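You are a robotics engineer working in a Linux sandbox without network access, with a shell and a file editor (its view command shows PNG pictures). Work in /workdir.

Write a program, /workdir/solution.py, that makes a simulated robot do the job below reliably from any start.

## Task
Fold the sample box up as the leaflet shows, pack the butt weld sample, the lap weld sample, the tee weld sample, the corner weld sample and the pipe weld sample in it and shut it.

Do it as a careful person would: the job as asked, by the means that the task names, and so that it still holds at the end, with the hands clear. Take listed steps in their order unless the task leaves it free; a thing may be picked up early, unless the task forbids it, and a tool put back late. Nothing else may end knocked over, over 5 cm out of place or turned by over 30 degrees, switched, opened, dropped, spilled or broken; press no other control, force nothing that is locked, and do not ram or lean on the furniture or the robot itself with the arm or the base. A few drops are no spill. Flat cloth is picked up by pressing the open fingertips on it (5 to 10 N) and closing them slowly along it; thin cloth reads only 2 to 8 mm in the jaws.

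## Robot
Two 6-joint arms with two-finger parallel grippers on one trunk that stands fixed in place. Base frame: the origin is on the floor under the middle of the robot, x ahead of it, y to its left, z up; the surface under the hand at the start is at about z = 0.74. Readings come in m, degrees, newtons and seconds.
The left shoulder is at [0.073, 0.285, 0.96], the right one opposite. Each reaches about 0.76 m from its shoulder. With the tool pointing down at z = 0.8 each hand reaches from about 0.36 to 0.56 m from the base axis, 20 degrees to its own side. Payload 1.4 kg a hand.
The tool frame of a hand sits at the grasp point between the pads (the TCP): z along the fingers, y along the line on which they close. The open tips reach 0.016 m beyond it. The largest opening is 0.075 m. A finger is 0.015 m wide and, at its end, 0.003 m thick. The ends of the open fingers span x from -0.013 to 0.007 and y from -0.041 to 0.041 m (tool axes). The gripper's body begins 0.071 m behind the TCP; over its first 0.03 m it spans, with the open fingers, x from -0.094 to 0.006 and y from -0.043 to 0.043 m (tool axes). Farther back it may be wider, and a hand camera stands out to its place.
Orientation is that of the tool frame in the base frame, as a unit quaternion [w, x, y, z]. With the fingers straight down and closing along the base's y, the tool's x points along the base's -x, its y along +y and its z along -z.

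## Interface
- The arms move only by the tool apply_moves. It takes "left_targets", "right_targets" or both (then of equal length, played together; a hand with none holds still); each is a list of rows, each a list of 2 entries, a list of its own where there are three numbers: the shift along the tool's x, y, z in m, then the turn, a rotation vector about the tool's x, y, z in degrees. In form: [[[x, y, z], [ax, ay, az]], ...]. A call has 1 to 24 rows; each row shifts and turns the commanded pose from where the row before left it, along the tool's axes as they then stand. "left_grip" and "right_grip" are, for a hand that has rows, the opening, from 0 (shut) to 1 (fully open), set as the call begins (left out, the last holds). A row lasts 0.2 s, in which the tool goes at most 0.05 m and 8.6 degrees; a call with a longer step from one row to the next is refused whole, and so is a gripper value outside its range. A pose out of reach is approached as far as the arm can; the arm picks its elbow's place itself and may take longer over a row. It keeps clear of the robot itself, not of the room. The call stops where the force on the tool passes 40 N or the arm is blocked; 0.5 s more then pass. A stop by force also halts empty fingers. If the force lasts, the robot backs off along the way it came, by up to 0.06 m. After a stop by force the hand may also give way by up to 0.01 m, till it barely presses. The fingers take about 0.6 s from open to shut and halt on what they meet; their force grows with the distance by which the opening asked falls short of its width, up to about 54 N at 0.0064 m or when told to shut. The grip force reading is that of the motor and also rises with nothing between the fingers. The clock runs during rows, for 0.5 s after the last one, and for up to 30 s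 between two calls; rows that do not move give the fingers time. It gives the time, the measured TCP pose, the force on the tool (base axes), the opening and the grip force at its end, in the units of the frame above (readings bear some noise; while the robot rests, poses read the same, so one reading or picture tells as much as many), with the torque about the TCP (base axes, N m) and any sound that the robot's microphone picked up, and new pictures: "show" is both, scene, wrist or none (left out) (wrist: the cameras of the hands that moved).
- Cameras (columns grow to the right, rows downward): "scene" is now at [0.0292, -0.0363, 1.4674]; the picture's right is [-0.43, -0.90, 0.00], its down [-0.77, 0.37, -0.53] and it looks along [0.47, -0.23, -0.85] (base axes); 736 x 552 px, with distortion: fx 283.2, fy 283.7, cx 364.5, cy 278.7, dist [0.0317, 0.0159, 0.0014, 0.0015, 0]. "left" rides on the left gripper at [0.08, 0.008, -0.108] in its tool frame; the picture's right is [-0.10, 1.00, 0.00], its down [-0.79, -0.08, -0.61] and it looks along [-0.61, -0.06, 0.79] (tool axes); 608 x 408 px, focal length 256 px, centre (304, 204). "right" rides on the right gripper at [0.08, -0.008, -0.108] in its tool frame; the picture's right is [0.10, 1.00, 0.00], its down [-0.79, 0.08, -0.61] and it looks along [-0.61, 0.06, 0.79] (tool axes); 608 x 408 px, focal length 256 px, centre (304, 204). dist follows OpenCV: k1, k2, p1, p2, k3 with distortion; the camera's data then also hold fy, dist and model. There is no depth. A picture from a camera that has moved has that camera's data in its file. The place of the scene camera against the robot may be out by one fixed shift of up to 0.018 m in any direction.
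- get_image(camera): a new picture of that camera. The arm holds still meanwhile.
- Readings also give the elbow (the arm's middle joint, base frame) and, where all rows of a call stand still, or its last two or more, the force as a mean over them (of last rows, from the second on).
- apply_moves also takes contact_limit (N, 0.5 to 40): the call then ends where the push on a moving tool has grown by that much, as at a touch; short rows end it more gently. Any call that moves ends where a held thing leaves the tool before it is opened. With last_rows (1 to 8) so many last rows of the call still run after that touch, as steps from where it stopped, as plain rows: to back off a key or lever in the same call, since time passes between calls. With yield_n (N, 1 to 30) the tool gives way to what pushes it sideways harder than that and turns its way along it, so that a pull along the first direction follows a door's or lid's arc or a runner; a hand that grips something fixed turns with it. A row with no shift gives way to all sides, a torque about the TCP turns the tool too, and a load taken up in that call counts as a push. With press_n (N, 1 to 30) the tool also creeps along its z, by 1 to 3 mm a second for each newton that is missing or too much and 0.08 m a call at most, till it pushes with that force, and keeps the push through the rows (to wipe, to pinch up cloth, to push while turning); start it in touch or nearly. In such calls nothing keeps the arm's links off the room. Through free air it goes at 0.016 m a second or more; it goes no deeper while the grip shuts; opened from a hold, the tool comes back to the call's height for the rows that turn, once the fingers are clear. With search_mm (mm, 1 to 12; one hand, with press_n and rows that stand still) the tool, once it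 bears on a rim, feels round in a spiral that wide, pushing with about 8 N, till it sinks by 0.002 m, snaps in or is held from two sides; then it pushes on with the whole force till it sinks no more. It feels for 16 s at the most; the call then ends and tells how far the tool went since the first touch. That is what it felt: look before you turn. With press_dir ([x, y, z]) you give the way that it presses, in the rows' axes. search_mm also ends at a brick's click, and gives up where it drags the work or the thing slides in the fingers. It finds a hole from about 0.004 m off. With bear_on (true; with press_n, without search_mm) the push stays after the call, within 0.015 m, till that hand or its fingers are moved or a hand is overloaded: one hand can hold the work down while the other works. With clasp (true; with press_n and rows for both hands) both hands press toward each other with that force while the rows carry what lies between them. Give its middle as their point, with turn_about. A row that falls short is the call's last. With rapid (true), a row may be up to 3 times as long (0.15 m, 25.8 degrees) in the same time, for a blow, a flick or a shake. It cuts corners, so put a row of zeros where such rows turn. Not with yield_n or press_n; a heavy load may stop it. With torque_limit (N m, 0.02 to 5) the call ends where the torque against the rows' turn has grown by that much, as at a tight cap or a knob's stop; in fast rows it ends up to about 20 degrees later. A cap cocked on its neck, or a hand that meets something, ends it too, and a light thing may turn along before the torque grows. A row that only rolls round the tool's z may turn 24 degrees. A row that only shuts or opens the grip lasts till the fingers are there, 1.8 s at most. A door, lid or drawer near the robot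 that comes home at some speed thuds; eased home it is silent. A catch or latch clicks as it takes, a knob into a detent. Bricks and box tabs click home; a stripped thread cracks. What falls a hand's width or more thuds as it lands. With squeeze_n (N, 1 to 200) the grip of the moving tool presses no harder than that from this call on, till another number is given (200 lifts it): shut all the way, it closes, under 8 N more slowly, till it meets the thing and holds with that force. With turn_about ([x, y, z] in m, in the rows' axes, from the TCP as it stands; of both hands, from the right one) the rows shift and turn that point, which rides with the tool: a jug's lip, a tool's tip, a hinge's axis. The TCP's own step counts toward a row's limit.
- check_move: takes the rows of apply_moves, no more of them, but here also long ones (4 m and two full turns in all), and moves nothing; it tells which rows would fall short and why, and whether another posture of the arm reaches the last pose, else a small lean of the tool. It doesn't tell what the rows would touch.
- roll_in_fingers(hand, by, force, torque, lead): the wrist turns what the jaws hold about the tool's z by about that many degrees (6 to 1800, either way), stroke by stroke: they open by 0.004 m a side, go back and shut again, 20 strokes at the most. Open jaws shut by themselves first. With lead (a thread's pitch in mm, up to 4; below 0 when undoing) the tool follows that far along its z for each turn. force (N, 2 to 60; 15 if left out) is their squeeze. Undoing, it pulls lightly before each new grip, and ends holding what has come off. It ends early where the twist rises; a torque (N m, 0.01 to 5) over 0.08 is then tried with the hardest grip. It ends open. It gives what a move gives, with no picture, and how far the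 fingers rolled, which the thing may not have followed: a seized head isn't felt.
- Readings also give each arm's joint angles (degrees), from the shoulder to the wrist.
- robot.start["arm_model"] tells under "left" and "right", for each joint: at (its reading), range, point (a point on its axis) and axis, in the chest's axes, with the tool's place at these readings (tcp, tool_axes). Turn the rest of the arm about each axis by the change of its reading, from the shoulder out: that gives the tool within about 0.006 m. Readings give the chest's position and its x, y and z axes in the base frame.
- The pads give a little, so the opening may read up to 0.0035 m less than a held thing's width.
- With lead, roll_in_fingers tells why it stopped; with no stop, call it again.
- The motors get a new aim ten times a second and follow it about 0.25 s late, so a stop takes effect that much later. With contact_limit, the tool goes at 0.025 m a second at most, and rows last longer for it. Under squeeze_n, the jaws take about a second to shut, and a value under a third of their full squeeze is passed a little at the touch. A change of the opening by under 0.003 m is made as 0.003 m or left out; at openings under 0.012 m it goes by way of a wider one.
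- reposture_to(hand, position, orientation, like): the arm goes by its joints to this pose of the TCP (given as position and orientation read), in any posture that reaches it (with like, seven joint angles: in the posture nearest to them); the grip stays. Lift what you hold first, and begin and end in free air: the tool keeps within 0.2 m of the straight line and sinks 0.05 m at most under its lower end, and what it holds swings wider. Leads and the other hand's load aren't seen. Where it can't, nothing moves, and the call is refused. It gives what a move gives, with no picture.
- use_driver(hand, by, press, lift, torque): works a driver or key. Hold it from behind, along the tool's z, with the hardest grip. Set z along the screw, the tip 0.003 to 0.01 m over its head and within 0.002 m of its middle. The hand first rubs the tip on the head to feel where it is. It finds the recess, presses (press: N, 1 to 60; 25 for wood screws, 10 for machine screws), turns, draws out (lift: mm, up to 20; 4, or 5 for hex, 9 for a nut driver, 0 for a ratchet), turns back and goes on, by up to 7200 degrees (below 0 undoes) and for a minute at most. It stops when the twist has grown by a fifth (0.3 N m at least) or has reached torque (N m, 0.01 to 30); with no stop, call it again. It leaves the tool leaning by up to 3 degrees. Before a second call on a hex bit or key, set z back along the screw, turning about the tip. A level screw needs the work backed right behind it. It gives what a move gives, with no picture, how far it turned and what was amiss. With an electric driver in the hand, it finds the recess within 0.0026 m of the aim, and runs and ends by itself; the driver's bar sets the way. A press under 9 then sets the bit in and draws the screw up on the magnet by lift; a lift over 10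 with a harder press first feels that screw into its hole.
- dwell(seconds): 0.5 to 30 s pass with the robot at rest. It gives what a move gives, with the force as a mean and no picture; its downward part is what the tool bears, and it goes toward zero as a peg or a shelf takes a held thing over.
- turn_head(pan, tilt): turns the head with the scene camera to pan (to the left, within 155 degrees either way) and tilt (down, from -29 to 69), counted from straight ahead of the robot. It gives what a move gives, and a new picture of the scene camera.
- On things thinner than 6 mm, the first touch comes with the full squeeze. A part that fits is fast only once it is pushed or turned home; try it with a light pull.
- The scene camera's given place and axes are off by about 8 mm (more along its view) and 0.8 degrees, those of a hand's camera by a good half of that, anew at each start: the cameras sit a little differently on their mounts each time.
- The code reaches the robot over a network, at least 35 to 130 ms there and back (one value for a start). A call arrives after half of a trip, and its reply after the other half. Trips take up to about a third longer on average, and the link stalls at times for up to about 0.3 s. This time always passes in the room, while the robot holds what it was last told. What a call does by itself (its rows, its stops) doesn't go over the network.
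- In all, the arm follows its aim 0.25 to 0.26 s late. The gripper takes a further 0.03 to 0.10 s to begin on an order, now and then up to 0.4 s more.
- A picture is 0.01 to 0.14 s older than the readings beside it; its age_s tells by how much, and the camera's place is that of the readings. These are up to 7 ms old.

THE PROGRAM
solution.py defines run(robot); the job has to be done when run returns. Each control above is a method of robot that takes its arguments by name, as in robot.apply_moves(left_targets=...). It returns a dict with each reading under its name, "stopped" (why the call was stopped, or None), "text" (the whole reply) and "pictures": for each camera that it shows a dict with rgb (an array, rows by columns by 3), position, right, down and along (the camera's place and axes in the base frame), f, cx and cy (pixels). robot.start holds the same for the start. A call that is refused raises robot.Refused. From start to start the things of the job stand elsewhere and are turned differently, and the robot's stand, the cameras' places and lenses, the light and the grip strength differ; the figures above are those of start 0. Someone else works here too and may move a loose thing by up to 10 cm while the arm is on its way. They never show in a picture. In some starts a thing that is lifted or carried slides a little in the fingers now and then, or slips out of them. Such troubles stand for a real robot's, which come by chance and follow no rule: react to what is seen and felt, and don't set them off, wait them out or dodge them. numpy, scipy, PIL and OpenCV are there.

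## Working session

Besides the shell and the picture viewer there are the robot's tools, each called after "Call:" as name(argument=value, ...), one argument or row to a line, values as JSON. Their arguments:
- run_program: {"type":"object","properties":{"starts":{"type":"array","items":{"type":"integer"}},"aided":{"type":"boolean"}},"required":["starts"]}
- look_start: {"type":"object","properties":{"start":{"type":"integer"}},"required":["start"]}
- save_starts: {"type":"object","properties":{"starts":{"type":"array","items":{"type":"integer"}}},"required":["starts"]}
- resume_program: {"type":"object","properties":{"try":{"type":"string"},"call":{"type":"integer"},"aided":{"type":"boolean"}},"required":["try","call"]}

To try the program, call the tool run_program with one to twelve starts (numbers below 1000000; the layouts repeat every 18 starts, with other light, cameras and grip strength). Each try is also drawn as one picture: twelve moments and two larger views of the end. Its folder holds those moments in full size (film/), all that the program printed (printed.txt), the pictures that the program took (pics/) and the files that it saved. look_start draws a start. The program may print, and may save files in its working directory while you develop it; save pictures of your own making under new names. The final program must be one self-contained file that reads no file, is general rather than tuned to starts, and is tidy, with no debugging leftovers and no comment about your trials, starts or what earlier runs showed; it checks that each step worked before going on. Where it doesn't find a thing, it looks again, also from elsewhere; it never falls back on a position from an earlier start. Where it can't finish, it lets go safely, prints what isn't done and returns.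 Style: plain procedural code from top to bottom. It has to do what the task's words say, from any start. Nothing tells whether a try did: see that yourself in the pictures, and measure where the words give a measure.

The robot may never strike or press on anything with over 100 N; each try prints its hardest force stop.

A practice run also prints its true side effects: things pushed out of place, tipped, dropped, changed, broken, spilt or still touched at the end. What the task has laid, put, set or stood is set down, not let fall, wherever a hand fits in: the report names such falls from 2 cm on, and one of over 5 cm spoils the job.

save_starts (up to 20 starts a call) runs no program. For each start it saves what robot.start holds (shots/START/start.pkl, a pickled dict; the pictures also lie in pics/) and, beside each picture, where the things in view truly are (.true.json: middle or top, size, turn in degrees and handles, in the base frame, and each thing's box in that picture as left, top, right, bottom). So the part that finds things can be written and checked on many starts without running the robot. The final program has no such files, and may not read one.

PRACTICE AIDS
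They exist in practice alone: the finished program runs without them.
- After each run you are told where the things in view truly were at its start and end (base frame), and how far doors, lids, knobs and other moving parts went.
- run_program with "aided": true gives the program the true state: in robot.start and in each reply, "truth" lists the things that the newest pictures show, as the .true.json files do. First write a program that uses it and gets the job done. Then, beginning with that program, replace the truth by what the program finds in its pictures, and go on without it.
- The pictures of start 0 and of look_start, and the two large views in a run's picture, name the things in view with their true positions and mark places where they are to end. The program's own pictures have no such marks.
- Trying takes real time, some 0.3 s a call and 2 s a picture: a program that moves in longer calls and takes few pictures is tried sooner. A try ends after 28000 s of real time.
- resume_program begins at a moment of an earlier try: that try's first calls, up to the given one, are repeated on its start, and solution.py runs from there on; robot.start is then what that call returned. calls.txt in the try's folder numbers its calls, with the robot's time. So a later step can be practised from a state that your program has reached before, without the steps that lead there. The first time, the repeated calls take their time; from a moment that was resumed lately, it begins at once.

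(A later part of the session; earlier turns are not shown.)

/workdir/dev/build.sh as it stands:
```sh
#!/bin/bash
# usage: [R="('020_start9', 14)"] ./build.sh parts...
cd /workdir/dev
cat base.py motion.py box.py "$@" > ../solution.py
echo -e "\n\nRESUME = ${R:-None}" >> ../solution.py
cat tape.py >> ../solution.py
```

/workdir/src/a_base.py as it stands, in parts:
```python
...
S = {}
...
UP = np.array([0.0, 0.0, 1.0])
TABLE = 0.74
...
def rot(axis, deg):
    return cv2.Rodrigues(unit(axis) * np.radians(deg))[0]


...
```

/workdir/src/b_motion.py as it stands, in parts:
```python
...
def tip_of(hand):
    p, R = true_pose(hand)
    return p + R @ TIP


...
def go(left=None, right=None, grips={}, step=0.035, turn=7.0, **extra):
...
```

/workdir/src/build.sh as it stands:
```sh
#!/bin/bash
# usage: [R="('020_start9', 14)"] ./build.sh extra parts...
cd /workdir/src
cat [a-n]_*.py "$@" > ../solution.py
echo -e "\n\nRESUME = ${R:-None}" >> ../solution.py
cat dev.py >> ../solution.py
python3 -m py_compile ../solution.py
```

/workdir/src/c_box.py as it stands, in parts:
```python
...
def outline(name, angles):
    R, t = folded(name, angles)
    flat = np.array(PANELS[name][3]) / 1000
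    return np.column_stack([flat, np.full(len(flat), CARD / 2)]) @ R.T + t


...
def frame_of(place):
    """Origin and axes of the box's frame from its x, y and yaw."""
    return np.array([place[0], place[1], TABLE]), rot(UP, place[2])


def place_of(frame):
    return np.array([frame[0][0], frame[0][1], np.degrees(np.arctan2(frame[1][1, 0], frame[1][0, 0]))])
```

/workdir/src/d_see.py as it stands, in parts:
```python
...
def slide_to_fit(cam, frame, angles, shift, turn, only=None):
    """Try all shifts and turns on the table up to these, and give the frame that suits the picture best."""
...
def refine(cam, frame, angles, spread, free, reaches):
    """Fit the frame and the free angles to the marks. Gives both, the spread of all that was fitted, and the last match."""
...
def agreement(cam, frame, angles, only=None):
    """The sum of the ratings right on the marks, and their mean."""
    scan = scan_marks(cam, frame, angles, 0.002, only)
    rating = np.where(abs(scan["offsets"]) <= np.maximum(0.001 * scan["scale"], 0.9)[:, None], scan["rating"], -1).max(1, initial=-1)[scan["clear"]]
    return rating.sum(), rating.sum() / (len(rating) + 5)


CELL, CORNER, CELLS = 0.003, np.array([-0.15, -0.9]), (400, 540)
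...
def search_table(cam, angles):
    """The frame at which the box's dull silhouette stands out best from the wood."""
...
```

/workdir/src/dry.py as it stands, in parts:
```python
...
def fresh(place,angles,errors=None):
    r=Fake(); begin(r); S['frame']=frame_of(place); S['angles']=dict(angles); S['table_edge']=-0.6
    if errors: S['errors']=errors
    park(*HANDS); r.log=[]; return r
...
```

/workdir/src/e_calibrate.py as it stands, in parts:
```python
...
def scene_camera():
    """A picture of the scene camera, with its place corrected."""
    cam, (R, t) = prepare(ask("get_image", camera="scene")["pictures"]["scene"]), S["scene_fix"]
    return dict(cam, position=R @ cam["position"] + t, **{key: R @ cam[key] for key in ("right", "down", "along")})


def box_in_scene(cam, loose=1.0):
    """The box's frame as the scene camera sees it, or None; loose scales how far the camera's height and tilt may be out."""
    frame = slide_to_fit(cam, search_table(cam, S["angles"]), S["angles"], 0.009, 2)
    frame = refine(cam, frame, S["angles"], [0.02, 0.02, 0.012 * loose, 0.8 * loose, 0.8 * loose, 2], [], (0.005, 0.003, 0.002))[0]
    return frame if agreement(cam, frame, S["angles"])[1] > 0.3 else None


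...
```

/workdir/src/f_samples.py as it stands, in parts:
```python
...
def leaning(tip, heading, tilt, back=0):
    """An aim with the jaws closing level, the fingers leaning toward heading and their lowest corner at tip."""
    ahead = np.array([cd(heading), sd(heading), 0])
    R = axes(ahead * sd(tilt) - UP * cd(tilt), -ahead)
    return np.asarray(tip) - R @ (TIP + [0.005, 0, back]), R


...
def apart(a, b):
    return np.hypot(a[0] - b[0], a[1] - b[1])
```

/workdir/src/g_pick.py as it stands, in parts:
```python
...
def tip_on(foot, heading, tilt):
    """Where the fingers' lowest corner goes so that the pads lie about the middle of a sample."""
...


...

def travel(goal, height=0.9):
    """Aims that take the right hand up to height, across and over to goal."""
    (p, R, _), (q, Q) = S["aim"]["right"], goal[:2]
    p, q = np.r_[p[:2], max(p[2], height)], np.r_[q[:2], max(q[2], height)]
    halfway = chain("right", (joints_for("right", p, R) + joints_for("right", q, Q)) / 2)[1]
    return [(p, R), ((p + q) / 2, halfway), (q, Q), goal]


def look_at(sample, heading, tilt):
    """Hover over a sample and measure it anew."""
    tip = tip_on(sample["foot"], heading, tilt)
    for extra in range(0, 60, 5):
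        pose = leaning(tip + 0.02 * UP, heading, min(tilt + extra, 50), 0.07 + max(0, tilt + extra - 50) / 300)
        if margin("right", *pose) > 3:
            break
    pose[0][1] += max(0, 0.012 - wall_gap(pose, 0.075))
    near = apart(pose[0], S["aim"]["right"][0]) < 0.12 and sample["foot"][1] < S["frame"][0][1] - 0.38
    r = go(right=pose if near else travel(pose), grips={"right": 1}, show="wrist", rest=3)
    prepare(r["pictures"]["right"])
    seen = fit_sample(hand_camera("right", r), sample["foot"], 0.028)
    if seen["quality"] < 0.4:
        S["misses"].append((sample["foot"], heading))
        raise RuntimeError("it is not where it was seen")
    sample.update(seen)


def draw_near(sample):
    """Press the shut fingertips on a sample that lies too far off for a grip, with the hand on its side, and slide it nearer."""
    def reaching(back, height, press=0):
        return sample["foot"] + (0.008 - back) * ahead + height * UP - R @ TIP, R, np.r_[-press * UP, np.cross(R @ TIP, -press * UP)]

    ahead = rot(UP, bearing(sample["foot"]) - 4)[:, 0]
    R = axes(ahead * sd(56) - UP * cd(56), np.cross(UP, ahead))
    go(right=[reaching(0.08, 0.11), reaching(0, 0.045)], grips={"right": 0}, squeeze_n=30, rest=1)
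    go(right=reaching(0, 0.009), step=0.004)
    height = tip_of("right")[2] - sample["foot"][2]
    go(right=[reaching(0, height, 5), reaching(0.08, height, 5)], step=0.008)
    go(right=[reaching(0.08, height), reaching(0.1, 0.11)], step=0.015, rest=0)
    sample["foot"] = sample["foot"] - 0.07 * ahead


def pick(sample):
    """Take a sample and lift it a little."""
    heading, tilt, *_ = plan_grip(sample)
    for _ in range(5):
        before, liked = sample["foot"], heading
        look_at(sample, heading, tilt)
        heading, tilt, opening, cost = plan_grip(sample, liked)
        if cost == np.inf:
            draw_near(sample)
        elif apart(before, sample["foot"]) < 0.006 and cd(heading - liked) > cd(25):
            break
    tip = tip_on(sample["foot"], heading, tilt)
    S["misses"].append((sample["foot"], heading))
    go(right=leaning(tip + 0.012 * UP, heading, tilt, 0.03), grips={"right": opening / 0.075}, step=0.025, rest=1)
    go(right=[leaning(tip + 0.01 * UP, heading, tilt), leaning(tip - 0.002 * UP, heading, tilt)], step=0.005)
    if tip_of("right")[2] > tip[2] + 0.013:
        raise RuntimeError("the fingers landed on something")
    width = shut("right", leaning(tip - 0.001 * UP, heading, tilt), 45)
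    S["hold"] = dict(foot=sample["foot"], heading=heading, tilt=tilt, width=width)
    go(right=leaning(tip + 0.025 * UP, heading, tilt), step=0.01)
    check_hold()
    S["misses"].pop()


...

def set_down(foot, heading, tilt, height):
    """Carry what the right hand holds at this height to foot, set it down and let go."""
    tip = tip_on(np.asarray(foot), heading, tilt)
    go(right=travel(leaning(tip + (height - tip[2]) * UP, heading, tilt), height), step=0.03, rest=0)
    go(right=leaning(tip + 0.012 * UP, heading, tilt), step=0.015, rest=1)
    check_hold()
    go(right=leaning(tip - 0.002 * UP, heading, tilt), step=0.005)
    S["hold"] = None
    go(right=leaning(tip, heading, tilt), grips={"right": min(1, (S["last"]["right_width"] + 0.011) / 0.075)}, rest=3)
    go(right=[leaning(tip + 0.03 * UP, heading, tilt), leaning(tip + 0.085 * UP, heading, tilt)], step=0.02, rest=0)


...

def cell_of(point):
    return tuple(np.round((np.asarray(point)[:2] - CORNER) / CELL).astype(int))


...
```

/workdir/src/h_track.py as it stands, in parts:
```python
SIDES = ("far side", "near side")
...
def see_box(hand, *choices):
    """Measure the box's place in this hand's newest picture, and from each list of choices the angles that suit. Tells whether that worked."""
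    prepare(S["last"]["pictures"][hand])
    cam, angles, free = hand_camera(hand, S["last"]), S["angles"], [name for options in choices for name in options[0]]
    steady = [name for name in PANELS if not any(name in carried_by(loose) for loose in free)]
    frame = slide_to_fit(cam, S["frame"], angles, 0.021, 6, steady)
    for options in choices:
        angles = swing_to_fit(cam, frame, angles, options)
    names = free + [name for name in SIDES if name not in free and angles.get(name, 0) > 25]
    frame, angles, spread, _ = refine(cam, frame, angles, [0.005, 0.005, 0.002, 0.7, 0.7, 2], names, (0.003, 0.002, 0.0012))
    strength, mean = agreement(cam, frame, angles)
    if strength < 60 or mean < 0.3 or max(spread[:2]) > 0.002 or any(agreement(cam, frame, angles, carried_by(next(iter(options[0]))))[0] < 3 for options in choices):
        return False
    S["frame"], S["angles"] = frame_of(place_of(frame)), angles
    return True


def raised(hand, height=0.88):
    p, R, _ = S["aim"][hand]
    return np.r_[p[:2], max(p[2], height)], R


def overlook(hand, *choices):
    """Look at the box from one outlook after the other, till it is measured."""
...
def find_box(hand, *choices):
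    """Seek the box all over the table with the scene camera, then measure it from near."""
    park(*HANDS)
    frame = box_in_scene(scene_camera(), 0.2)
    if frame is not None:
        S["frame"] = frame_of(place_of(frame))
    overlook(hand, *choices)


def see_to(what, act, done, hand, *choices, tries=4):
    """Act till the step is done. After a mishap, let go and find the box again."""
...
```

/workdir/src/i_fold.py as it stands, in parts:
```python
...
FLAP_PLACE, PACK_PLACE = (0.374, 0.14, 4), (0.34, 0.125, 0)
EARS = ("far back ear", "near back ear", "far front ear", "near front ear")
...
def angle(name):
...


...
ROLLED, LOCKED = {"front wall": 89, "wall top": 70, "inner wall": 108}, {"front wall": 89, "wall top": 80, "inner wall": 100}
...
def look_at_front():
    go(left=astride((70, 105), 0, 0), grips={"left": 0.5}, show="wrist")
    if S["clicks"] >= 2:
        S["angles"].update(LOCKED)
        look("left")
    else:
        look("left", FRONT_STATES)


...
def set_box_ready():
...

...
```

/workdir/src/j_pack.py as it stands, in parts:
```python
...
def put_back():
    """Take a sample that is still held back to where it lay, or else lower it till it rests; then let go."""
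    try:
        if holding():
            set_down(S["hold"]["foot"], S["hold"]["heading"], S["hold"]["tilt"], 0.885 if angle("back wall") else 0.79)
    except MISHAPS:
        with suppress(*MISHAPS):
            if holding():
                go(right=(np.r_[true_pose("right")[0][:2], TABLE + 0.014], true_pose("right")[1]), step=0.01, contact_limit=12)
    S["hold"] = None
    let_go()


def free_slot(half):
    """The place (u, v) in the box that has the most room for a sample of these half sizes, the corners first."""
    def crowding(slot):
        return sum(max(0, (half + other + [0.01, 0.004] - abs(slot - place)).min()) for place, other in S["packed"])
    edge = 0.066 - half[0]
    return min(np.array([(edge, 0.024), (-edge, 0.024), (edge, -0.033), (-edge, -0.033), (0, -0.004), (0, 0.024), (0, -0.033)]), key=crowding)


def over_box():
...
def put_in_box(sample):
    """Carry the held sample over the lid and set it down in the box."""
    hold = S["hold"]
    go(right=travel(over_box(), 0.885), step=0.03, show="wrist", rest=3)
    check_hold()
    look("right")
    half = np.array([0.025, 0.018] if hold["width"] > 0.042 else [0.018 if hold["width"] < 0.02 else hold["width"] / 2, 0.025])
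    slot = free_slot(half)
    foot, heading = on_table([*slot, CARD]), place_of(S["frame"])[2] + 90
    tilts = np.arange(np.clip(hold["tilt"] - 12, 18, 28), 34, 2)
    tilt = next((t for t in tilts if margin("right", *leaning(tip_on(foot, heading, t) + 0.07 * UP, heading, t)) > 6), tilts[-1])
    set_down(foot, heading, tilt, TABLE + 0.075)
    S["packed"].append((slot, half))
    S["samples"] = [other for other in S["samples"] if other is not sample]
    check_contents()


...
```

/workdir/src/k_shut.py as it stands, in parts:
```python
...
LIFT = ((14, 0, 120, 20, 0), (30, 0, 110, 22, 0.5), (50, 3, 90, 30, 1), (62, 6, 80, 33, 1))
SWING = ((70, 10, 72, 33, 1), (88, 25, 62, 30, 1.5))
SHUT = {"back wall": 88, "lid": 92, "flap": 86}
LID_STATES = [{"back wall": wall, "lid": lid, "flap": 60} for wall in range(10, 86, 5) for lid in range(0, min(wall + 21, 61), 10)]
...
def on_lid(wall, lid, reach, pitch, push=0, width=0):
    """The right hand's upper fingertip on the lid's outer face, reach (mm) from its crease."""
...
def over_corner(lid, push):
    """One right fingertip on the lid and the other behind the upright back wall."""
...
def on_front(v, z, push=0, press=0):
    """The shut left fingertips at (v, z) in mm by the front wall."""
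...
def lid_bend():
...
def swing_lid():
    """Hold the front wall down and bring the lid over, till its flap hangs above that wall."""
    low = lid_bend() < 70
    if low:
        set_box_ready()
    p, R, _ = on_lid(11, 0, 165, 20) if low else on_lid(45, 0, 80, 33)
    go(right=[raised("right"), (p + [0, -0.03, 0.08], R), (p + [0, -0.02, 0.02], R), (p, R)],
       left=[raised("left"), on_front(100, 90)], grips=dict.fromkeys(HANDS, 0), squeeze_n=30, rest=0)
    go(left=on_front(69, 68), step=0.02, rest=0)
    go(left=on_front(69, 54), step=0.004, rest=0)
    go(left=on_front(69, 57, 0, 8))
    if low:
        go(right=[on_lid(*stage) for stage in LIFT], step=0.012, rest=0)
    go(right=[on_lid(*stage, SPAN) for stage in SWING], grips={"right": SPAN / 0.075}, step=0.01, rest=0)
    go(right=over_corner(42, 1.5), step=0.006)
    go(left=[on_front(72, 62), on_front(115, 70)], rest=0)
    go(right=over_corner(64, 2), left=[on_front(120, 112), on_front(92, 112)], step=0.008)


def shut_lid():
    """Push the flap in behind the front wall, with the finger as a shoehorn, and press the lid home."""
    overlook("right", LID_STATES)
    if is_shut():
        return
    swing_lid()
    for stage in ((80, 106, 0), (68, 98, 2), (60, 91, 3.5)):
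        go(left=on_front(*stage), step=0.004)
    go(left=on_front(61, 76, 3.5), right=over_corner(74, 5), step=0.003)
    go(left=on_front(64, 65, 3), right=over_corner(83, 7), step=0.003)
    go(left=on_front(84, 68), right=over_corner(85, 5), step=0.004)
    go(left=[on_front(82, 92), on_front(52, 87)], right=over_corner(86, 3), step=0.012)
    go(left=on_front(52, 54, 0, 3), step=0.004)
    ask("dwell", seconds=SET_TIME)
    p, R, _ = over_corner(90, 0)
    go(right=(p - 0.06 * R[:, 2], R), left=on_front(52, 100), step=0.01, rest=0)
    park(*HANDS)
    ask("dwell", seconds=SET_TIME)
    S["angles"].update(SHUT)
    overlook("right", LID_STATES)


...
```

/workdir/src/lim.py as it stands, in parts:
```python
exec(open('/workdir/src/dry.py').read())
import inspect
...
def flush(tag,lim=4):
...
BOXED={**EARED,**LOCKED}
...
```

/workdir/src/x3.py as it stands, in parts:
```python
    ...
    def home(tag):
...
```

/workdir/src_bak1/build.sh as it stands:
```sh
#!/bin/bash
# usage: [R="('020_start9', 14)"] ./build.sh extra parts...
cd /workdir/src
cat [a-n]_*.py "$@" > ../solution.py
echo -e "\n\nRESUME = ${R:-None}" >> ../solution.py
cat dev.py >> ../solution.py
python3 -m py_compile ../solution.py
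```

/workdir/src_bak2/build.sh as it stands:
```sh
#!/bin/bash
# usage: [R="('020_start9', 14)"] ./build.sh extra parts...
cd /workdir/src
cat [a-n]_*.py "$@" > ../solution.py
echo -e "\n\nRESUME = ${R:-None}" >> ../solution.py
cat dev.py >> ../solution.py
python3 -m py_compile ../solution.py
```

View /workdir/v/a.png

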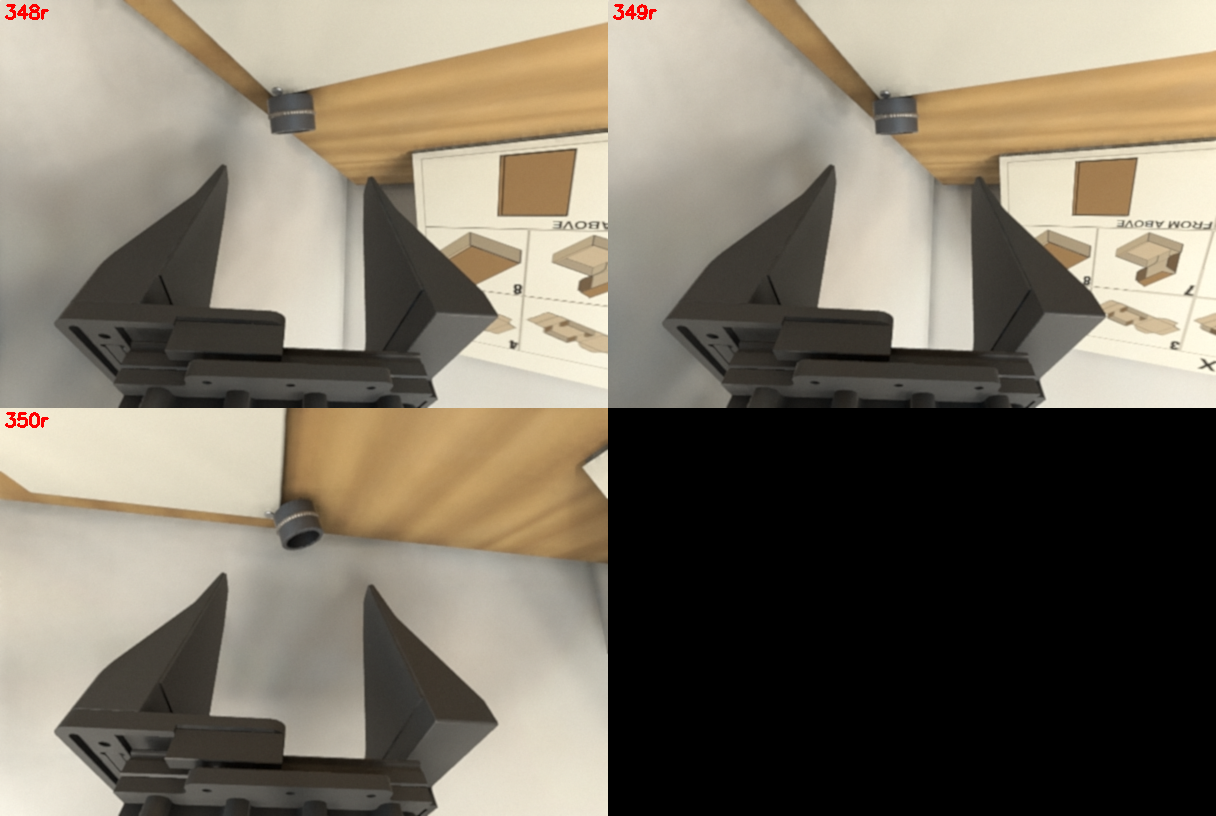

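```bash
cd /workdir/src; cat > e2.py <<'E'
import sys
sys.path.insert(0,'/workdir/src'); from ed import sub
# picking
sub('g_pick.py','''def travel(goal, height=0.9):
    """Aims that take the right hand up to height, across and over to goal."""
    (p, R, _), (q, Q) = S["aim"]["right"], goal[:2]
''','''def travel(goal, height=None):
    """Aims that take the right hand up to height, else to above the lid's flap, then across and over to goal."""
    (p, R, _), (q, Q) = S["aim"]["right"], goal[:2]
    height = height or TABLE + max(0.15, outline("flap", S["angles"])[:, 2].max() + 0.047)
''')
sub('g_pick.py','''        raise RuntimeError("it is not where it was seen")
    sample.update(seen)
''','''        raise RuntimeError("it is not where it was seen")
    sample.update(seen)
    stretch = np.clip(apart(seen["foot"], (0.06, -0.3)) - 0.59, 0, 0.09)
    sample["foot"] = seen["foot"] + (0.002 + 0.11 * stretch) * rot(UP, heading)[:, 0]  # a stretched arm sees things too near
''')
sub('g_pick.py','''        return sample["foot"] + (0.008 - back) * ahead''','''        return sample["foot"] + (0.02 - back) * ahead''')
sub('g_pick.py','''    go(right=reaching(0, 0.009), step=0.004)
    height = tip_of("right")[2] - sample["foot"][2]
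    go(right=[reaching(0, height, 5), reaching(0.08, height, 5)], step=0.008)
    go(right=[reaching(0.08, height), reaching(0.1, 0.11)], step=0.015, rest=0)
    sample["foot"] = sample["foot"] - 0.07 * ahead
''','''    go(right=reaching(0, 0.003), step=0.004)
    height = min(tip_of("right")[2] - sample["foot"][2], 0.018)
    go(right=reaching(0, height, 7))
    go(right=reaching(0.08, height, 7), step=0.006)
    go(right=[reaching(0.08, height), reaching(0.09, 0.11)], step=0.015, rest=0)
    sample["foot"] = sample["foot"] - 0.055 * ahead
''')
sub('g_pick.py','''            break
    tip = tip_on(sample["foot"], heading, tilt)
    S["misses"].append''','''            break
    if cost == np.inf:
        raise RuntimeError("it lies out of reach")
    misses = sum(apart(foot, sample["foot"]) < 0.025 for foot, _ in S["misses"])
    tip = tip_on(sample["foot"], heading, tilt) + (0, 0.009, 0, -0.009)[misses % 4] * rot(UP, heading)[:, 0]
    S["misses"].append''')
sub('g_pick.py','''def set_down(foot, heading, tilt, height):
    """Carry what the right hand holds at this height to foot, set it down and let go."""
    tip = tip_on(np.asarray(foot), heading, tilt)
    go(right=travel(leaning(tip + (height - tip[2]) * UP, heading, tilt), height), step=0.03, rest=0)
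''','''def set_down(foot, heading, tilt, height=None):
    """Carry what the right hand holds to foot, at this height or else above the lid's flap, set it down and let go."""
    tip = tip_on(np.asarray(foot), heading, tilt)
    go(right=travel(leaning(np.r_[tip[:2], height or 0.83], heading, tilt), height), step=0.03, rest=0)
''')
sub('j_pack.py','''S["hold"]["tilt"], 0.885 if angle("back wall") else 0.79)''','''S["hold"]["tilt"], None if angle("back wall") else 0.79)''')
sub('j_pack.py','''    go(right=travel(over_box(), 0.885), step=0.03''','''    go(right=travel(over_box()), step=0.03''')
sub('j_pack.py','''    return tuple(np.round((np.asarray(point)[:2] - CORNER) / CELL).astype(int))''' if 'def cell_of' in open('j_pack.py').read() else '''def free_slot''','''    return tuple(np.round((np.asarray(point)[:2] - CORNER) / CELL).clip(0, np.subtract(CELLS, 1)).astype(int))''' if 'def cell_of' in open('j_pack.py').read() else '''def free_slot''')
if 'def cell_of' in open('g_pick.py').read():
    sub('g_pick.py','''    return tuple(np.round((np.asarray(point)[:2] - CORNER) / CELL).astype(int))''','''    return tuple(np.round((np.asarray(point)[:2] - CORNER) / CELL).clip(0, np.subtract(CELLS, 1)).astype(int))''')
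sub('j_pack.py','''    edge = 0.066 - half[0]
    return min(np.array([(edge, 0.024), (-edge, 0.024), (edge, -0.033), (-edge, -0.033), (0, -0.004), (0, 0.024), (0, -0.033)]), key=crowding)''',
'''    edge, front, back = 0.066 - half[0], 0.02, -0.036
    return min(np.array([(edge, front), (-edge, front), (edge, back), (-edge, back), (0, -0.008), (0, front), (0, back)]), key=crowding)''')
# seeing
sub('h_track.py','''    names = free + [name for name in SIDES if name not in free and angles.get(name, 0) > 25]''',
'''    names = free + [name for name in SIDES if name not in free and angles.get(name, 0) > 25 and angle("front wall") < 80]''')
sub('h_track.py','''    if strength < 60 or mean < 0.3 or max''','''    enough = 0.24 if angles.get("lid", 0) > 80 else 0.3  # a shut box shows little but faint folds
    if strength < 60 or mean < enough or max''')
sub('h_track.py','''    frame = box_in_scene(scene_camera(), 0.2)
    if frame is not None:
        S["frame"] = frame_of(place_of(frame))
    overlook(hand, *choices)
''','''    cam, angles = scene_camera(), S["angles"]
    for option in [{}] + [option for options in choices for option in options[::max(1, len(options) // 12)]]:
        frame = box_in_scene(cam, 0.2, option)
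        if frame is not None:
            S["frame"], S["angles"] = frame_of(place_of(frame)), {**angles, **option}
            break
    overlook(hand, *choices)
''')
sub('e_calibrate.py','''def box_in_scene(cam, loose=1.0):
    """The box's frame as the scene camera sees it, or None; loose scales how far the camera's height and tilt may be out."""
    frame = slide_to_fit(cam, search_table(cam, S["angles"]), S["angles"], 0.009, 2)
    frame = refine(cam, frame, S["angles"], [0.02, 0.02, 0.012 * loose, 0.8 * loose, 0.8 * loose, 2], [], (0.005, 0.003, 0.002))[0]
    return frame if agreement(cam, frame, S["angles"])[1] > 0.3 else None
''','''def box_in_scene(cam, loose=1.0, option={}):
    """The box's frame as the scene camera sees it, or None; loose scales how far the camera's height and tilt may be out."""
    angles = {**S["angles"], **option}
    frame = slide_to_fit(cam, search_table(cam, angles), angles, 0.009, 2)
    frame = refine(cam, frame, angles, [0.02, 0.02, 0.012 * loose, 0.8 * loose, 0.8 * loose, 2], [], (0.005, 0.003, 0.002))[0]
    return frame if agreement(cam, frame, angles)[1] > 0.3 else None
''')
sub('i_fold.py','''    S["angles"].update(LOCKED)
    see_to("raise the back wall"''','''    S["angles"].update(LOCKED | dict.fromkeys(SIDES + EARS[2:], 89))
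    see_to("raise the back wall"''')
# lid
sub('k_shut.py','''SHUT = {"back wall": 88, "lid": 92, "flap": 86}''','''# The flap's way in: the left fingertips' place (v, z in mm), the lid's bend, and the push on the lid (N).
SHOEHORN = ((58, 77, 66, 2), (59, 68, 71, 3), (61, 63, 80, 5))
SHUT = {"back wall": 88, "lid": 92, "flap": 86} | dict.fromkeys(EARS, 89)''')
sub('k_shut.py','''    low = lid_bend() < 70
    if low:
        set_box_ready()
    p, R, _ = on_lid(11, 0, 165, 20) if low else on_lid(45, 0, 80, 33)
    go(right=[raised("right"), (p + [0, -0.03, 0.08], R), (p + [0, -0.02, 0.02], R), (p, R)],
''','''    low = lid_bend() < 70
    if low:
        set_box_ready()
    under = np.clip(angle("back wall") + 0.72 * angle("lid") - 4.5, 3.5, 11)
    pitch = 29 - 0.8 * under
    p, R, _ = on_lid(under, 0, 165, pitch) if low else on_lid(45, 0, 80, 33)
    go(right=[raised("right"), (np.r_[p[0], p[1] - 0.03, max(p[2] + 0.08, 0.9)], R), (p + [0, -0.02, 0.02], R), (p, R)],
''')
sub('k_shut.py','''        go(right=[on_lid(*stage) for stage in LIFT], step=0.012, rest=0)''','''        go(right=[on_lid(*stage) for stage in ((under, 0, 128, pitch),) + LIFT], step=0.012, rest=0)''')
sub('k_shut.py','''    go(right=over_corner(64, 2), left=[on_front(120, 112), on_front(92, 112)], step=0.008)


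def shut_lid():
    """Push the flap in behind the front wall, with the finger as a shoehorn, and press the lid home."""
''','''    go(left=on_front(120, 112), right=over_corner(56, 2), step=0.012, rest=0)


def felt_bend():
    """The lid's bend, from the height of the right hand on it."""
    return 62 + (TABLE + 0.061 - tip_of("right")[2]) / 0.00072


def tuck_flap(deeper, higher):
    """Bend the flap in with the left fingertips and follow it down behind the front wall. Tells whether the lid came down."""
    extra = 0
    for _ in range(4):
        go(left=on_front(94, 112), right=over_corner(61 + extra, 2), step=0.006, rest=3)
        if abs(felt_bend() - 61.5) < 1.5:
            break
        extra += np.clip(61.5 - felt_bend(), -4, 4)
    for v, z, push in ((80, 106, 0), (68, 97, 2), (59, 88, 3)):
        go(left=on_front(v - deeper, z + higher, push), step=0.004)
    for v, z, bend, push in SHOEHORN:
        go(left=on_front(v - deeper, z + higher, 3), right=over_corner(bend + extra, push), step=0.003)
    if felt_bend() > 75:
        return True
    go(right=over_corner(61 + extra, 2), left=on_front(70, 76), step=0.004)
    go(left=[on_front(105, 76), on_front(115, 112)], step=0.01, rest=0)
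    return False


def shut_lid():
    """Swing the lid over, tuck its flap in and press it home."""
''')
sub('k_shut.py','''    for stage in ((80, 106, 0), (68, 98, 2), (60, 91, 3.5)):
        go(left=on_front(*stage), step=0.004)
    go(left=on_front(61, 76, 3.5), right=over_corner(74, 5), step=0.003)
    go(left=on_front(64, 65, 3), right=over_corner(83, 7), step=0.003)
    go(left=on_front(84, 68), right=over_corner(85, 5), step=0.004)
''','''    if not any(tuck_flap(*change) for change in ((0, 0), (5, 0), (2, 7), (7, -5))):
        raise RuntimeError("the flap would not go in")
    go(left=on_front(64, 64, 2), right=over_corner(86, 6), step=0.003, rest=1)
    go(left=on_front(84, 68), right=over_corner(86, 5), step=0.004)
''')
E
python3 e2.py; grep -n "def cell_of" -A1 *.py | head -4; cat lim.py | head -60; python3 --version
```

```text
e2.py:51:sub('j_pack.py','''    return tuple(np.round((np.asarray(point)[:2] - CORNER) / CELL).astype(int))''' if 'def cell_of' in open('j_pack.py').read() else '''def free_slot''','''    return tuple(np.round((np.asarray(point)[:2] - CORNER) / CELL).clip(0, np.subtract(CELLS, 1)).astype(int))''' if 'def cell_of' in open('j_pack.py').read() else '''def free_slot''')
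e2.py:52:if 'def cell_of' in open('g_pick.py').read():
e2.py-53-    sub('g_pick.py','''    return tuple(np.round((np.asarray(point)[:2] - CORNER) / CELL).astype(int))''','''    return tuple(np.round((np.asarray(point)[:2] - CORNER) / CELL).clip(0, np.subtract(CELLS, 1)).astype(int))''')
--
exec(open('/workdir/src/dry.py').read())
import inspect
HITS={}
cf=command_for
def command_for(hand,p,R,force):
    q=joints_to_read(hand,p,R); m=np.minimum(q-RANGE[0],RANGE[1]-q); k=int(m.argmin())
    out=cf(hand,p,R,force)
    f=[f for f in inspect.stack(0) if f.function not in ('command_for','play','go','shut','pinch','<listcomp>','<dictcomp>')][0]
    key=(f.function,f.lineno,hand[0]); sh=1000*S['robot'].shift
    old=HITS.get(key,(99,0,0)); HITS[key]=(min(old[0],m[k]),k+1 if m[k]<old[0] else old[1],max(old[2],1000*bo(*chain(hand,np.clip(q,*RANGE))[:2],S['opening'][hand])))
    return out
def flush(tag,lim=4):
    print(tag,'; '.join(f"{k[0]}:{k[1]}{k[2]} j{v[1]} {v[0]:.0f} sh{v[2]:.0f}" for k,v in HITS.items() if v[0]<lim or v[2]>2)); HITS.clear()
def look(*a): pass
def overlook(hand,*c):
    o=([CLOSE_LOOKS[name] for options in c for name in options[0] if name in CLOSE_LOOKS] + OUTLOOKS[hand])[0]
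    go(**{hand: [raised(hand), at(*o)]})
BOXED={**EARED,**LOCKED}
def all_steps():
    r=fresh(FLAT_PLACE,{}); fold_far_side(); flush('far')
    r=fresh(FLAT_PLACE,{'far side':50}); fold_far_side(); flush('far2')
    r=fresh(NEAR_PLACE,{'far side':84,'near side':30}); fold_near_side(); flush('near')
    r=fresh(WORK_PLACE,{'far side':84,'near side':70}); fold_near_side(); flush('near2')
    r=fresh(WORK_PLACE,SIDED)
    for n in EARS: fold_ear(n); flush(n)
    r=fresh(WORK_PLACE,EARED); raise_front_wall(); flush('raise front')
    r=fresh(ROLL_PLACE,{**EARED,'front wall':38}); roll_front_wall(); flush('roll')
    r=fresh(ROLL_PLACE,BOXED); raise_back_wall(); flush('back')
    for bw in (17,22,27):
        r=fresh(WING_PLACES['far wing'],{**BOXED,'back wall':bw}); carry(WING_PLACES['far wing']); HITS.clear(); fold_wing('far wing'); flush(f'far wing {bw}'); fold_wing('near wing'); flush(f'near wing {bw}'); fold_flap(); flush(f'flap {bw}')
    for pl in (PACK_PLACE,(0.355,0.135,-5),(0.33,0.115,5)):
        r=fresh(pl,{**BOXED,'back wall':18,'flap':58}); set_box_ready=lambda:0; shut_lid(); flush('shut')
if __name__=='__main__' and len(sys.argv)>1 and sys.argv[1]=='all': all_steps()
Python 3.13.15
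```

```bash
cd /workdir/src; cat > t30.py <<'E'
import sys; sys.argv=['x']
exec(open('/workdir/src/lim.py').read())
for pl,bw in ((PACK_PLACE,18),((0.355,0.135,-5),8),((0.33,0.115,5),25)):
    r=fresh(pl,{**BOXED,'back wall':bw,'flap':58}); set_box_ready=lambda:0; shut_lid(); flush('shut',6)
    print(felt_bend())
E
python3 t30.py; grep -n "cell_of(point" -A1 [a-n]_*.py; cat dry.py | head -50
```

```text
shut park:53l j4 4 sh0
-86.32627128720782
shut park:53l j4 4 sh0
-85.62081711637995
shut park:53l j4 4 sh0
-86.67768773291891
g_pick.py:180:def cell_of(point):
g_pick.py-181-    return tuple(np.round((np.asarray(point)[:2] - CORNER) / CELL).clip(0, np.subtract(CELLS, 1)).astype(int))
exec(open('/workdir/src/w.py').read())
import model
class Fake:
    Refused=ValueError
    def __init__(self,run='054_start16'):
        self.start=dict(start(9)); self.log=[]; self.w={h:0.075 for h in HANDS}
    def apply_moves(self,**k):
        r=dict(self.start,stopped=None,text='',pictures={})
        tr={}
        for h in HANDS:
            if h+'_grip' in k: self.w[h]=max(0.075*k[h+'_grip'],0.0025)
            p,R=S['cmd'][h]; tr[h]=[]
            for d,a in k.get(h+'_targets',[]):
                p,R=p+R@d,R@Rot.from_rotvec(np.radians(a)).as_matrix(); tr[h].append((p,R))
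            tr[h]=tr[h] or [(p,R)]
            r[h+'_position']=list(p); r[h+'_orientation']=list(np.roll(Rot.from_matrix(R).as_quat(),1)); r[h+'_width']=self.w[h]; r[h+'_finger_force']=50
        for i in range(0,max(map(len,tr.values())),1):
            P={h:tr[h][min(i,len(tr[h])-1)] for h in HANDS}
            c={h:model.hand_cloud(h,*P[h],self.w[h]) for h in HANDS}
            self.log.append([model.gap(c['left'],c['right'])[0] if i%2==0 else 1]+[model.body_gap(c[h]) for h in HANDS]+[margin(h,*P[h]) for h in HANDS]+[self.shift]); self.shift=0
        self.start=r
        return r
    def dwell(self,**k): return self.start
    shift=0
bo=body_overlap
def body_overlap(*a):
    v=bo(*a); S['robot'].shift=max(S['robot'].shift,v); return v
def see_box(hand,*a): return True
def bring_to(*a): pass
def fresh(place,angles,errors=None):
    r=Fake(); begin(r); S['frame']=frame_of(place); S['angles']=dict(angles); S['table_edge']=-0.6
    if errors: S['errors']=errors
    park(*HANDS); r.log=[]; return r
def report(r,tag):
    L=np.array(r.log); print(f"{tag}: arms {1000*L[:,0].min():.0f} body {1000*L[:,1].min():.0f},{1000*L[:,2].min():.0f} joints {L[:,3].min():.0f},{L[:,4].min():.0f} shift {1000*L[:,5].max():.0f}"); r.log=[]
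SIDED={'far side':84,'near side':80}
EARED={**SIDED,**{n:83 for n in EARS}}
```

```bash
cd /workdir/src; ./build.sh z_run.py
```

```text
(no output)
```

Call:
run_program(
  starts=[0,2,8,10,13,15,35,19,21,23,25,29],
  aided=true,
)

```text
start 0: the program ran to its end; ended at 1058 s after 424 calls; force stops 1, the hardest at 40 N; side effects: none; picture: runs/063_start0/film.png
truly, at the start (base frame, m): sample box middle [0.34, -0.038, 0.741], turned 155.0 degrees; butt weld sample middle [0.723, -0.484, 0.748], turned -42.0 degrees; sample box inside top [0.34, -0.04, 0.743], turned 155.0 degrees; lap weld sample middle [0.331, -0.57, 0.748], turned -30.0 degrees; tee weld sample middle [0.303, -0.447, 0.752], turned -143.0 degrees; corner weld sample middle [0.612, -0.419, 0.752], turned 144.0 degrees; pipe weld sample middle [0.527, -0.523, 0.762], turned -166.0 degrees; sample box right side middle [0.234, 0.012, 0.741], turned to -0.0 degrees (shut 90.0, open 0.0); sample box right back ear middle [0.191, -0.078, 0.741], turned to 0.0 degrees (shut 90.0, open 0.0); sample box back wall middle [0.297, -0.129, 0.741], turned to -0.0 degrees (shut 90.0, open 0.0); sample box right front ear middle [0.276, 0.102, 0.741], turned to -0.0 degrees (shut 90.0, open 0.0); sample box front wall middle [0.383, 0.053, 0.741], turned to -0.0 degrees (shut 90.0, open 0.0); sample box wall top middle [0.396, 0.08, 0.741], turned to -0.0 degrees (shut 90.0, open 0.0); sample box inner wall middle [0.409, 0.106, 0.741], turned to -0.0 degrees (shut 90.0, open 0.0); sample box left side middle [0.447, -0.089, 0.741], turned to -0.0 degrees (shut 90.0, open 0.0); sample box right lid wing middle [0.158, -0.173, 0.741], turned to 0.0 degrees (shut 90.0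, open 0.0)
truly, at the end (base frame, m): sample box middle [0.346, 0.121, 0.741], turned 179.0 degrees; butt weld sample middle [0.347, 0.151, 0.751], turned 88.0 degrees; sample box inside top [0.346, 0.12, 0.743], turned 179.0 degrees; sample box wall top middle [0.347, 0.192, 0.795], turned to 78.8 degrees (shut 90.0, open 0.0); sample box front wall middle [0.347, 0.196, 0.768], turned to 89.7 degrees (shut 90.0, open 0.0); sample box inner wall middle [0.347, 0.189, 0.77], turned to 101.5 degrees (shut 90.0, open 0.0); stop pin middle [0.5, 0.34, 0.774], turned -90.0 degrees; stop pin middle [0.5, 0.396, 0.774], turned -90.0 degrees; stop pin middle [0.5, 0.284, 0.774], turned -90.0 degrees; sample box right side middle [0.254, 0.123, 0.768], turned to 89.8 degrees (shut 90.0, open 0.0); sample box lid middle [0.346, 0.114, 0.791], turned to 95.0 degrees (shut 90.0, open 0.0); sample box right lid wing middle [0.258, 0.118, 0.771], turned to 88.1 degrees (shut 90.0, open 0.0); heel pin middle [0.56, 0.34, 0.765], turned -90.0 degrees; sample box left side middle [0.437, 0.12, 0.768], turned to 89.8 degrees (shut 90.0, open 0.0); sample box left lid wing middle [0.433, 0.115, 0.771], turned to 88.1 degrees (shut 90.0, open 0.0); clamp nut middle [0.57, 0.282, 0.762], turned -90.0 degrees
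truly, parts that move: sample box right side turns from 90 (shut) to 0 (open) degrees: -0 at the start, -0 to 140.6 on the way, 89.8 at the end; sample box right back ear turns from 90 (shut) to 0 (open) degrees: 0 at the start, -9.2 to 145.7 on the way, 89.5 at the end; sample box back wall turns from 90 (shut) to 0 (open) degrees: -0 at the start, -2.7 to 90.5 on the way, 87.7 at the end; sample box right front ear turns from 90 (shut) to 0 (open) degrees: -0 at the start, -9 to 144.9 on the way, 89.9 at the end; sample box front wall turns from 90 (shut) to 0 (open) degrees: -0 at the start, -0.3 to 90.6 on the way, 89.7 at the end; sample box wall top turns from 90 (shut) to 0 (open) degrees: -0 at the start, -0.1 to 97.4 on the way, 78.8 at the end; sample box inner wall turns from 90 (shut) to 0 (open) degrees: -0 at the start, -0 to 115.7 on the way, 101.5 at the end; sample box left side turns from 90 (shut) to 0 (open) degrees: -0 at the start, -0 to 145.6 on the way, 89.8 at the end
The box is folded, packed and shut.

start 2: the program ran to its end; ended at 960 s after 381 calls; force stops 1, the hardest at 40 N; side effects: none; picture: runs/063_start2/film.png
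truly, at the start (base frame, m): sample box middle [0.318, 0.052, 0.741], turned 169.0 degrees; butt weld sample middle [0.434, -0.423, 0.754], turned 55.0 degrees; sample box inside top [0.318, 0.05, 0.743], turned 169.0 degrees; lap weld sample middle [0.659, -0.429, 0.753], turned 142.0 degrees; tee weld sample middle [0.752, -0.475, 0.752], turned 72.0 degrees; corner weld sample middle [0.44, -0.549, 0.759], turned -133.0 degrees; pipe weld sample middle [0.389, -0.354, 0.752], turned -157.0 degrees; sample box back wall middle [0.3, -0.047, 0.741], turned to -0.0 degrees (shut 90.0, open 0.0); sample box right back ear middle [0.184, -0.024, 0.741], turned to 0.0 degrees (shut 90.0, open 0.0); sample box lid middle [0.282, -0.141, 0.741], turned to -0.0 degrees (shut 90.0, open 0.0); sample box right side middle [0.202, 0.074, 0.741], turned to -0.0 degrees (shut 90.0, open 0.0); sample box right lid wing middle [0.176, -0.124, 0.741], turned to 0.0 degrees (shut 90.0, open 0.0); sample box left back ear middle [0.416, -0.069, 0.741], turned to 0.0 degrees (shut 90.0, open 0.0); sample box left side middle [0.434, 0.03, 0.741], turned to -0.0 degrees (shut 90.0, open 0.0); sample box left lid wing middle [0.386, -0.164, 0.741], turned to 0.0 degrees (shut 90.0, open 0.0); sample box lid flap middle [0.265, -0.23, 0.741], turned to 0.0 degrees (shut 90.0, open 0.0)
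truly, at the end (base frame, m): sample box middle [0.337, 0.132, 0.741], turned 176.0 degrees; sample box inside top [0.337, 0.13, 0.743], turned 176.0 degrees; sample box wall top middle [0.342, 0.203, 0.795], turned to 81.1 degrees (shut 90.0, open 0.0); sample box front wall middle [0.342, 0.206, 0.768], turned to 89.6 degrees (shut 90.0, open 0.0); sample box inner wall middle [0.341, 0.199, 0.769], turned to 98.7 degrees (shut 90.0, open 0.0); sample box lid flap middle [0.341, 0.195, 0.766], turned to 84.0 degrees (shut 90.0, open 0.0); stop pin middle [0.5, 0.384, 0.774], turned -90.0 degrees; sample box right side middle [0.245, 0.139, 0.768], turned to 89.8 degrees (shut 90.0, open 0.0); sample box right lid wing middle [0.249, 0.133, 0.771], turned to 88.1 degrees (shut 90.0, open 0.0); sample box lid middle [0.336, 0.125, 0.791], turned to 95.0 degrees (shut 90.0, open 0.0); stop pin middle [0.5, 0.44, 0.774], turned -90.0 degrees; stop pin middle [0.5, 0.496, 0.774], turned -90.0 degrees; sample box left lid wing middle [0.424, 0.121, 0.771], turned to 88.1 degrees (shut 90.0, open 0.0); sample box left side middle [0.428, 0.126, 0.768], turned to 89.8 degrees (shut 90.0, open 0.0); sample box right back ear middle [0.27, 0.066, 0.768], turned to 89.5 degrees (shut 90.0, open 0.0); heel pin middle [0.56, 0.44, 0.765], turned -90.0 degrees
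truly, parts that move: sample box back wall turns from 90 (shut) to 0 (open) degrees: -0 at the start, -1.6 to 90.5 on the way, 87.7 at the end; sample box right back ear turns from 90 (shut) to 0 (open) degrees: 0 at the start, -9.9 to 145.6 on the way, 89.5 at the end; sample box lid turns from 90 (shut) to 0 (open) degrees: -0 at the start, -2.8 to 95 on the way, 95 at the end; sample box right side turns from 90 (shut) to 0 (open) degrees: -0 at the start, -0 to 140.9 on the way, 89.8 at the end; sample box right lid wing turns from 90 (shut) to 0 (open) degrees: 0 at the start, 0 to 148.4 on the way, 88.1 at the end; sample box left back ear turns from 90 (shut) to 0 (open) degrees: 0 at the start, -22.4 to 141.3 on the way, 89.5 at the end; sample box left side turns from 90 (shut) to 0 (open) degrees: -0 at the start, -0 to 146 on the way, 89.8 at the end; sample box left lid wing turns from 90 (shut) to 0 (open) degrees: 0 at the start, 0 to 148.7 on the way, 88.1 at the end
The box is folded, packed and shut.

start 8: the program ran to its end; ended at 990 s after 402 calls; force stops 0; side effects: none; picture: runs/063_start8/film.png
truly, at the start (base frame, m): sample box middle [0.301, 0.113, 0.741], turned -152.0 degrees; butt weld sample middle [0.45, -0.379, 0.758], turned -58.0 degrees; sample box inside top [0.302, 0.111, 0.743], turned -152.0 degrees; lap weld sample middle [0.655, -0.415, 0.748], turned -59.0 degrees; tee weld sample middle [0.448, -0.254, 0.752], turned 132.0 degrees; corner weld sample middle [0.642, -0.244, 0.752], turned 157.0 degrees; pipe weld sample middle [0.539, -0.442, 0.762], turned -16.0 degrees; sample box back wall middle [0.348, 0.024, 0.742], turned to 0.4 degrees (shut 90.0, open 0.0); sample box right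 back ear middle [0.244, -0.031, 0.742], turned to 0.0 degrees (shut 90.0, open 0.0); sample box right side middle [0.197, 0.057, 0.741], turned to 0.0 degrees (shut 90.0, open 0.0); sample box lid middle [0.393, -0.06, 0.743], turned to 0.3 degrees (shut 90.0, open 0.0); sample box right lid wing middle [0.3, -0.114, 0.743], turned to -0.0 degrees (shut 90.0, open 0.0); sample box front wall middle [0.253, 0.202, 0.742], turned to 0.0 degrees (shut 90.0, open 0.0); sample box lid flap middle [0.436, -0.14, 0.744], turned to -0.0 degrees (shut 90.0, open 0.0); sample box left back ear middle [0.452, 0.08, 0.741], turned to -0.0 degrees (shut 90.0, open 0.0); sample box left side middle [0.405, 0.169, 0.741], turned to -0.0 degrees (shut 90.0, open 0.0)
truly, at the end (base frame, m): sample box middle [0.351, 0.137, 0.741], turned 179.0 degrees; sample box inside top [0.351, 0.135, 0.743], turned 179.0 degrees; corner weld sample middle [0.286, 0.154, 0.755], turned -90.0 degrees; sample box wall top middle [0.352, 0.208, 0.795], turned to 78.6 degrees (shut 90.0, open 0.0); sample box front wall middle [0.352, 0.211, 0.768], turned to 89.6 degrees (shut 90.0, open 0.0); sample box inner wall middle [0.352, 0.204, 0.77], turned to 100.5 degrees (shut 90.0, open 0.0); stop pin middle [0.45, 0.434, 0.774], turned -90.0 degrees; sample box lid flap middle [0.352, 0.2, 0.766], turned to 84.8 degrees (shut 90.0, open 0.0); stop pin middle [0.45, 0.49, 0.774], turned -90.0 degrees; sample box right side middle [0.259, 0.138, 0.768], turned to 89.8 degrees (shut 90.0, open 0.0); sample box lid middle [0.351, 0.13, 0.791], turned to 95.0 degrees (shut 90.0, open 0.0); sample box right lid wing middle [0.263, 0.133, 0.771], turned to 88.1 degrees (shut 90.0, open 0.0); clamp nut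 middle [0.52, 0.432, 0.762], turned -90.0 degrees; heel pin middle [0.51, 0.49, 0.765], turned -90.0 degrees; sample box left lid wing middle [0.439, 0.131, 0.771], turned to 88.1 degrees (shut 90.0, open 0.0); sample box left side middle [0.443, 0.136, 0.768], turned to 89.8 degrees (shut 90.0, open 0.0)
truly, parts that move: sample box back wall turns from 90 (shut) to 0 (open) degrees: 0.4 at the start, -1.5 to 90.5 on the way, 87.8 at the end; sample box right back ear turns from 90 (shut) to 0 (open) degrees: 0 at the start, -9.7 to 145.4 on the way, 89.5 at the end; sample box right side turns from 90 (shut) to 0 (open) degrees: 0 at the start, 0 to 140.8 on the way, 89.8 at the end; sample box lid turns from 90 (shut) to 0 (open) degrees: 0.3 at the start, -1.4 to 95 on the way, 95 at the end; sample box right lid wing turns from 90 (shut) to 0 (open) degrees: -0 at the start, -0 to 148.4 on the way, 88.1 at the end; sample box front wall turns from 90 (shut) to 0 (open) degrees: 0 at the start, -0.4 to 90.5 on the way, 89.6 at the end; sample box lid flap turns from 90 (shut) to 0 (open) degrees: -0 at the start, -19.6 to 104.4 on the way, 84.8 at the end; sample box left back ear turns from 90 (shut) to 0 (open) degrees: -0 at the start, -24 to 137.3 on the way, 89.5 at the end
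The box is folded, packed and shut.

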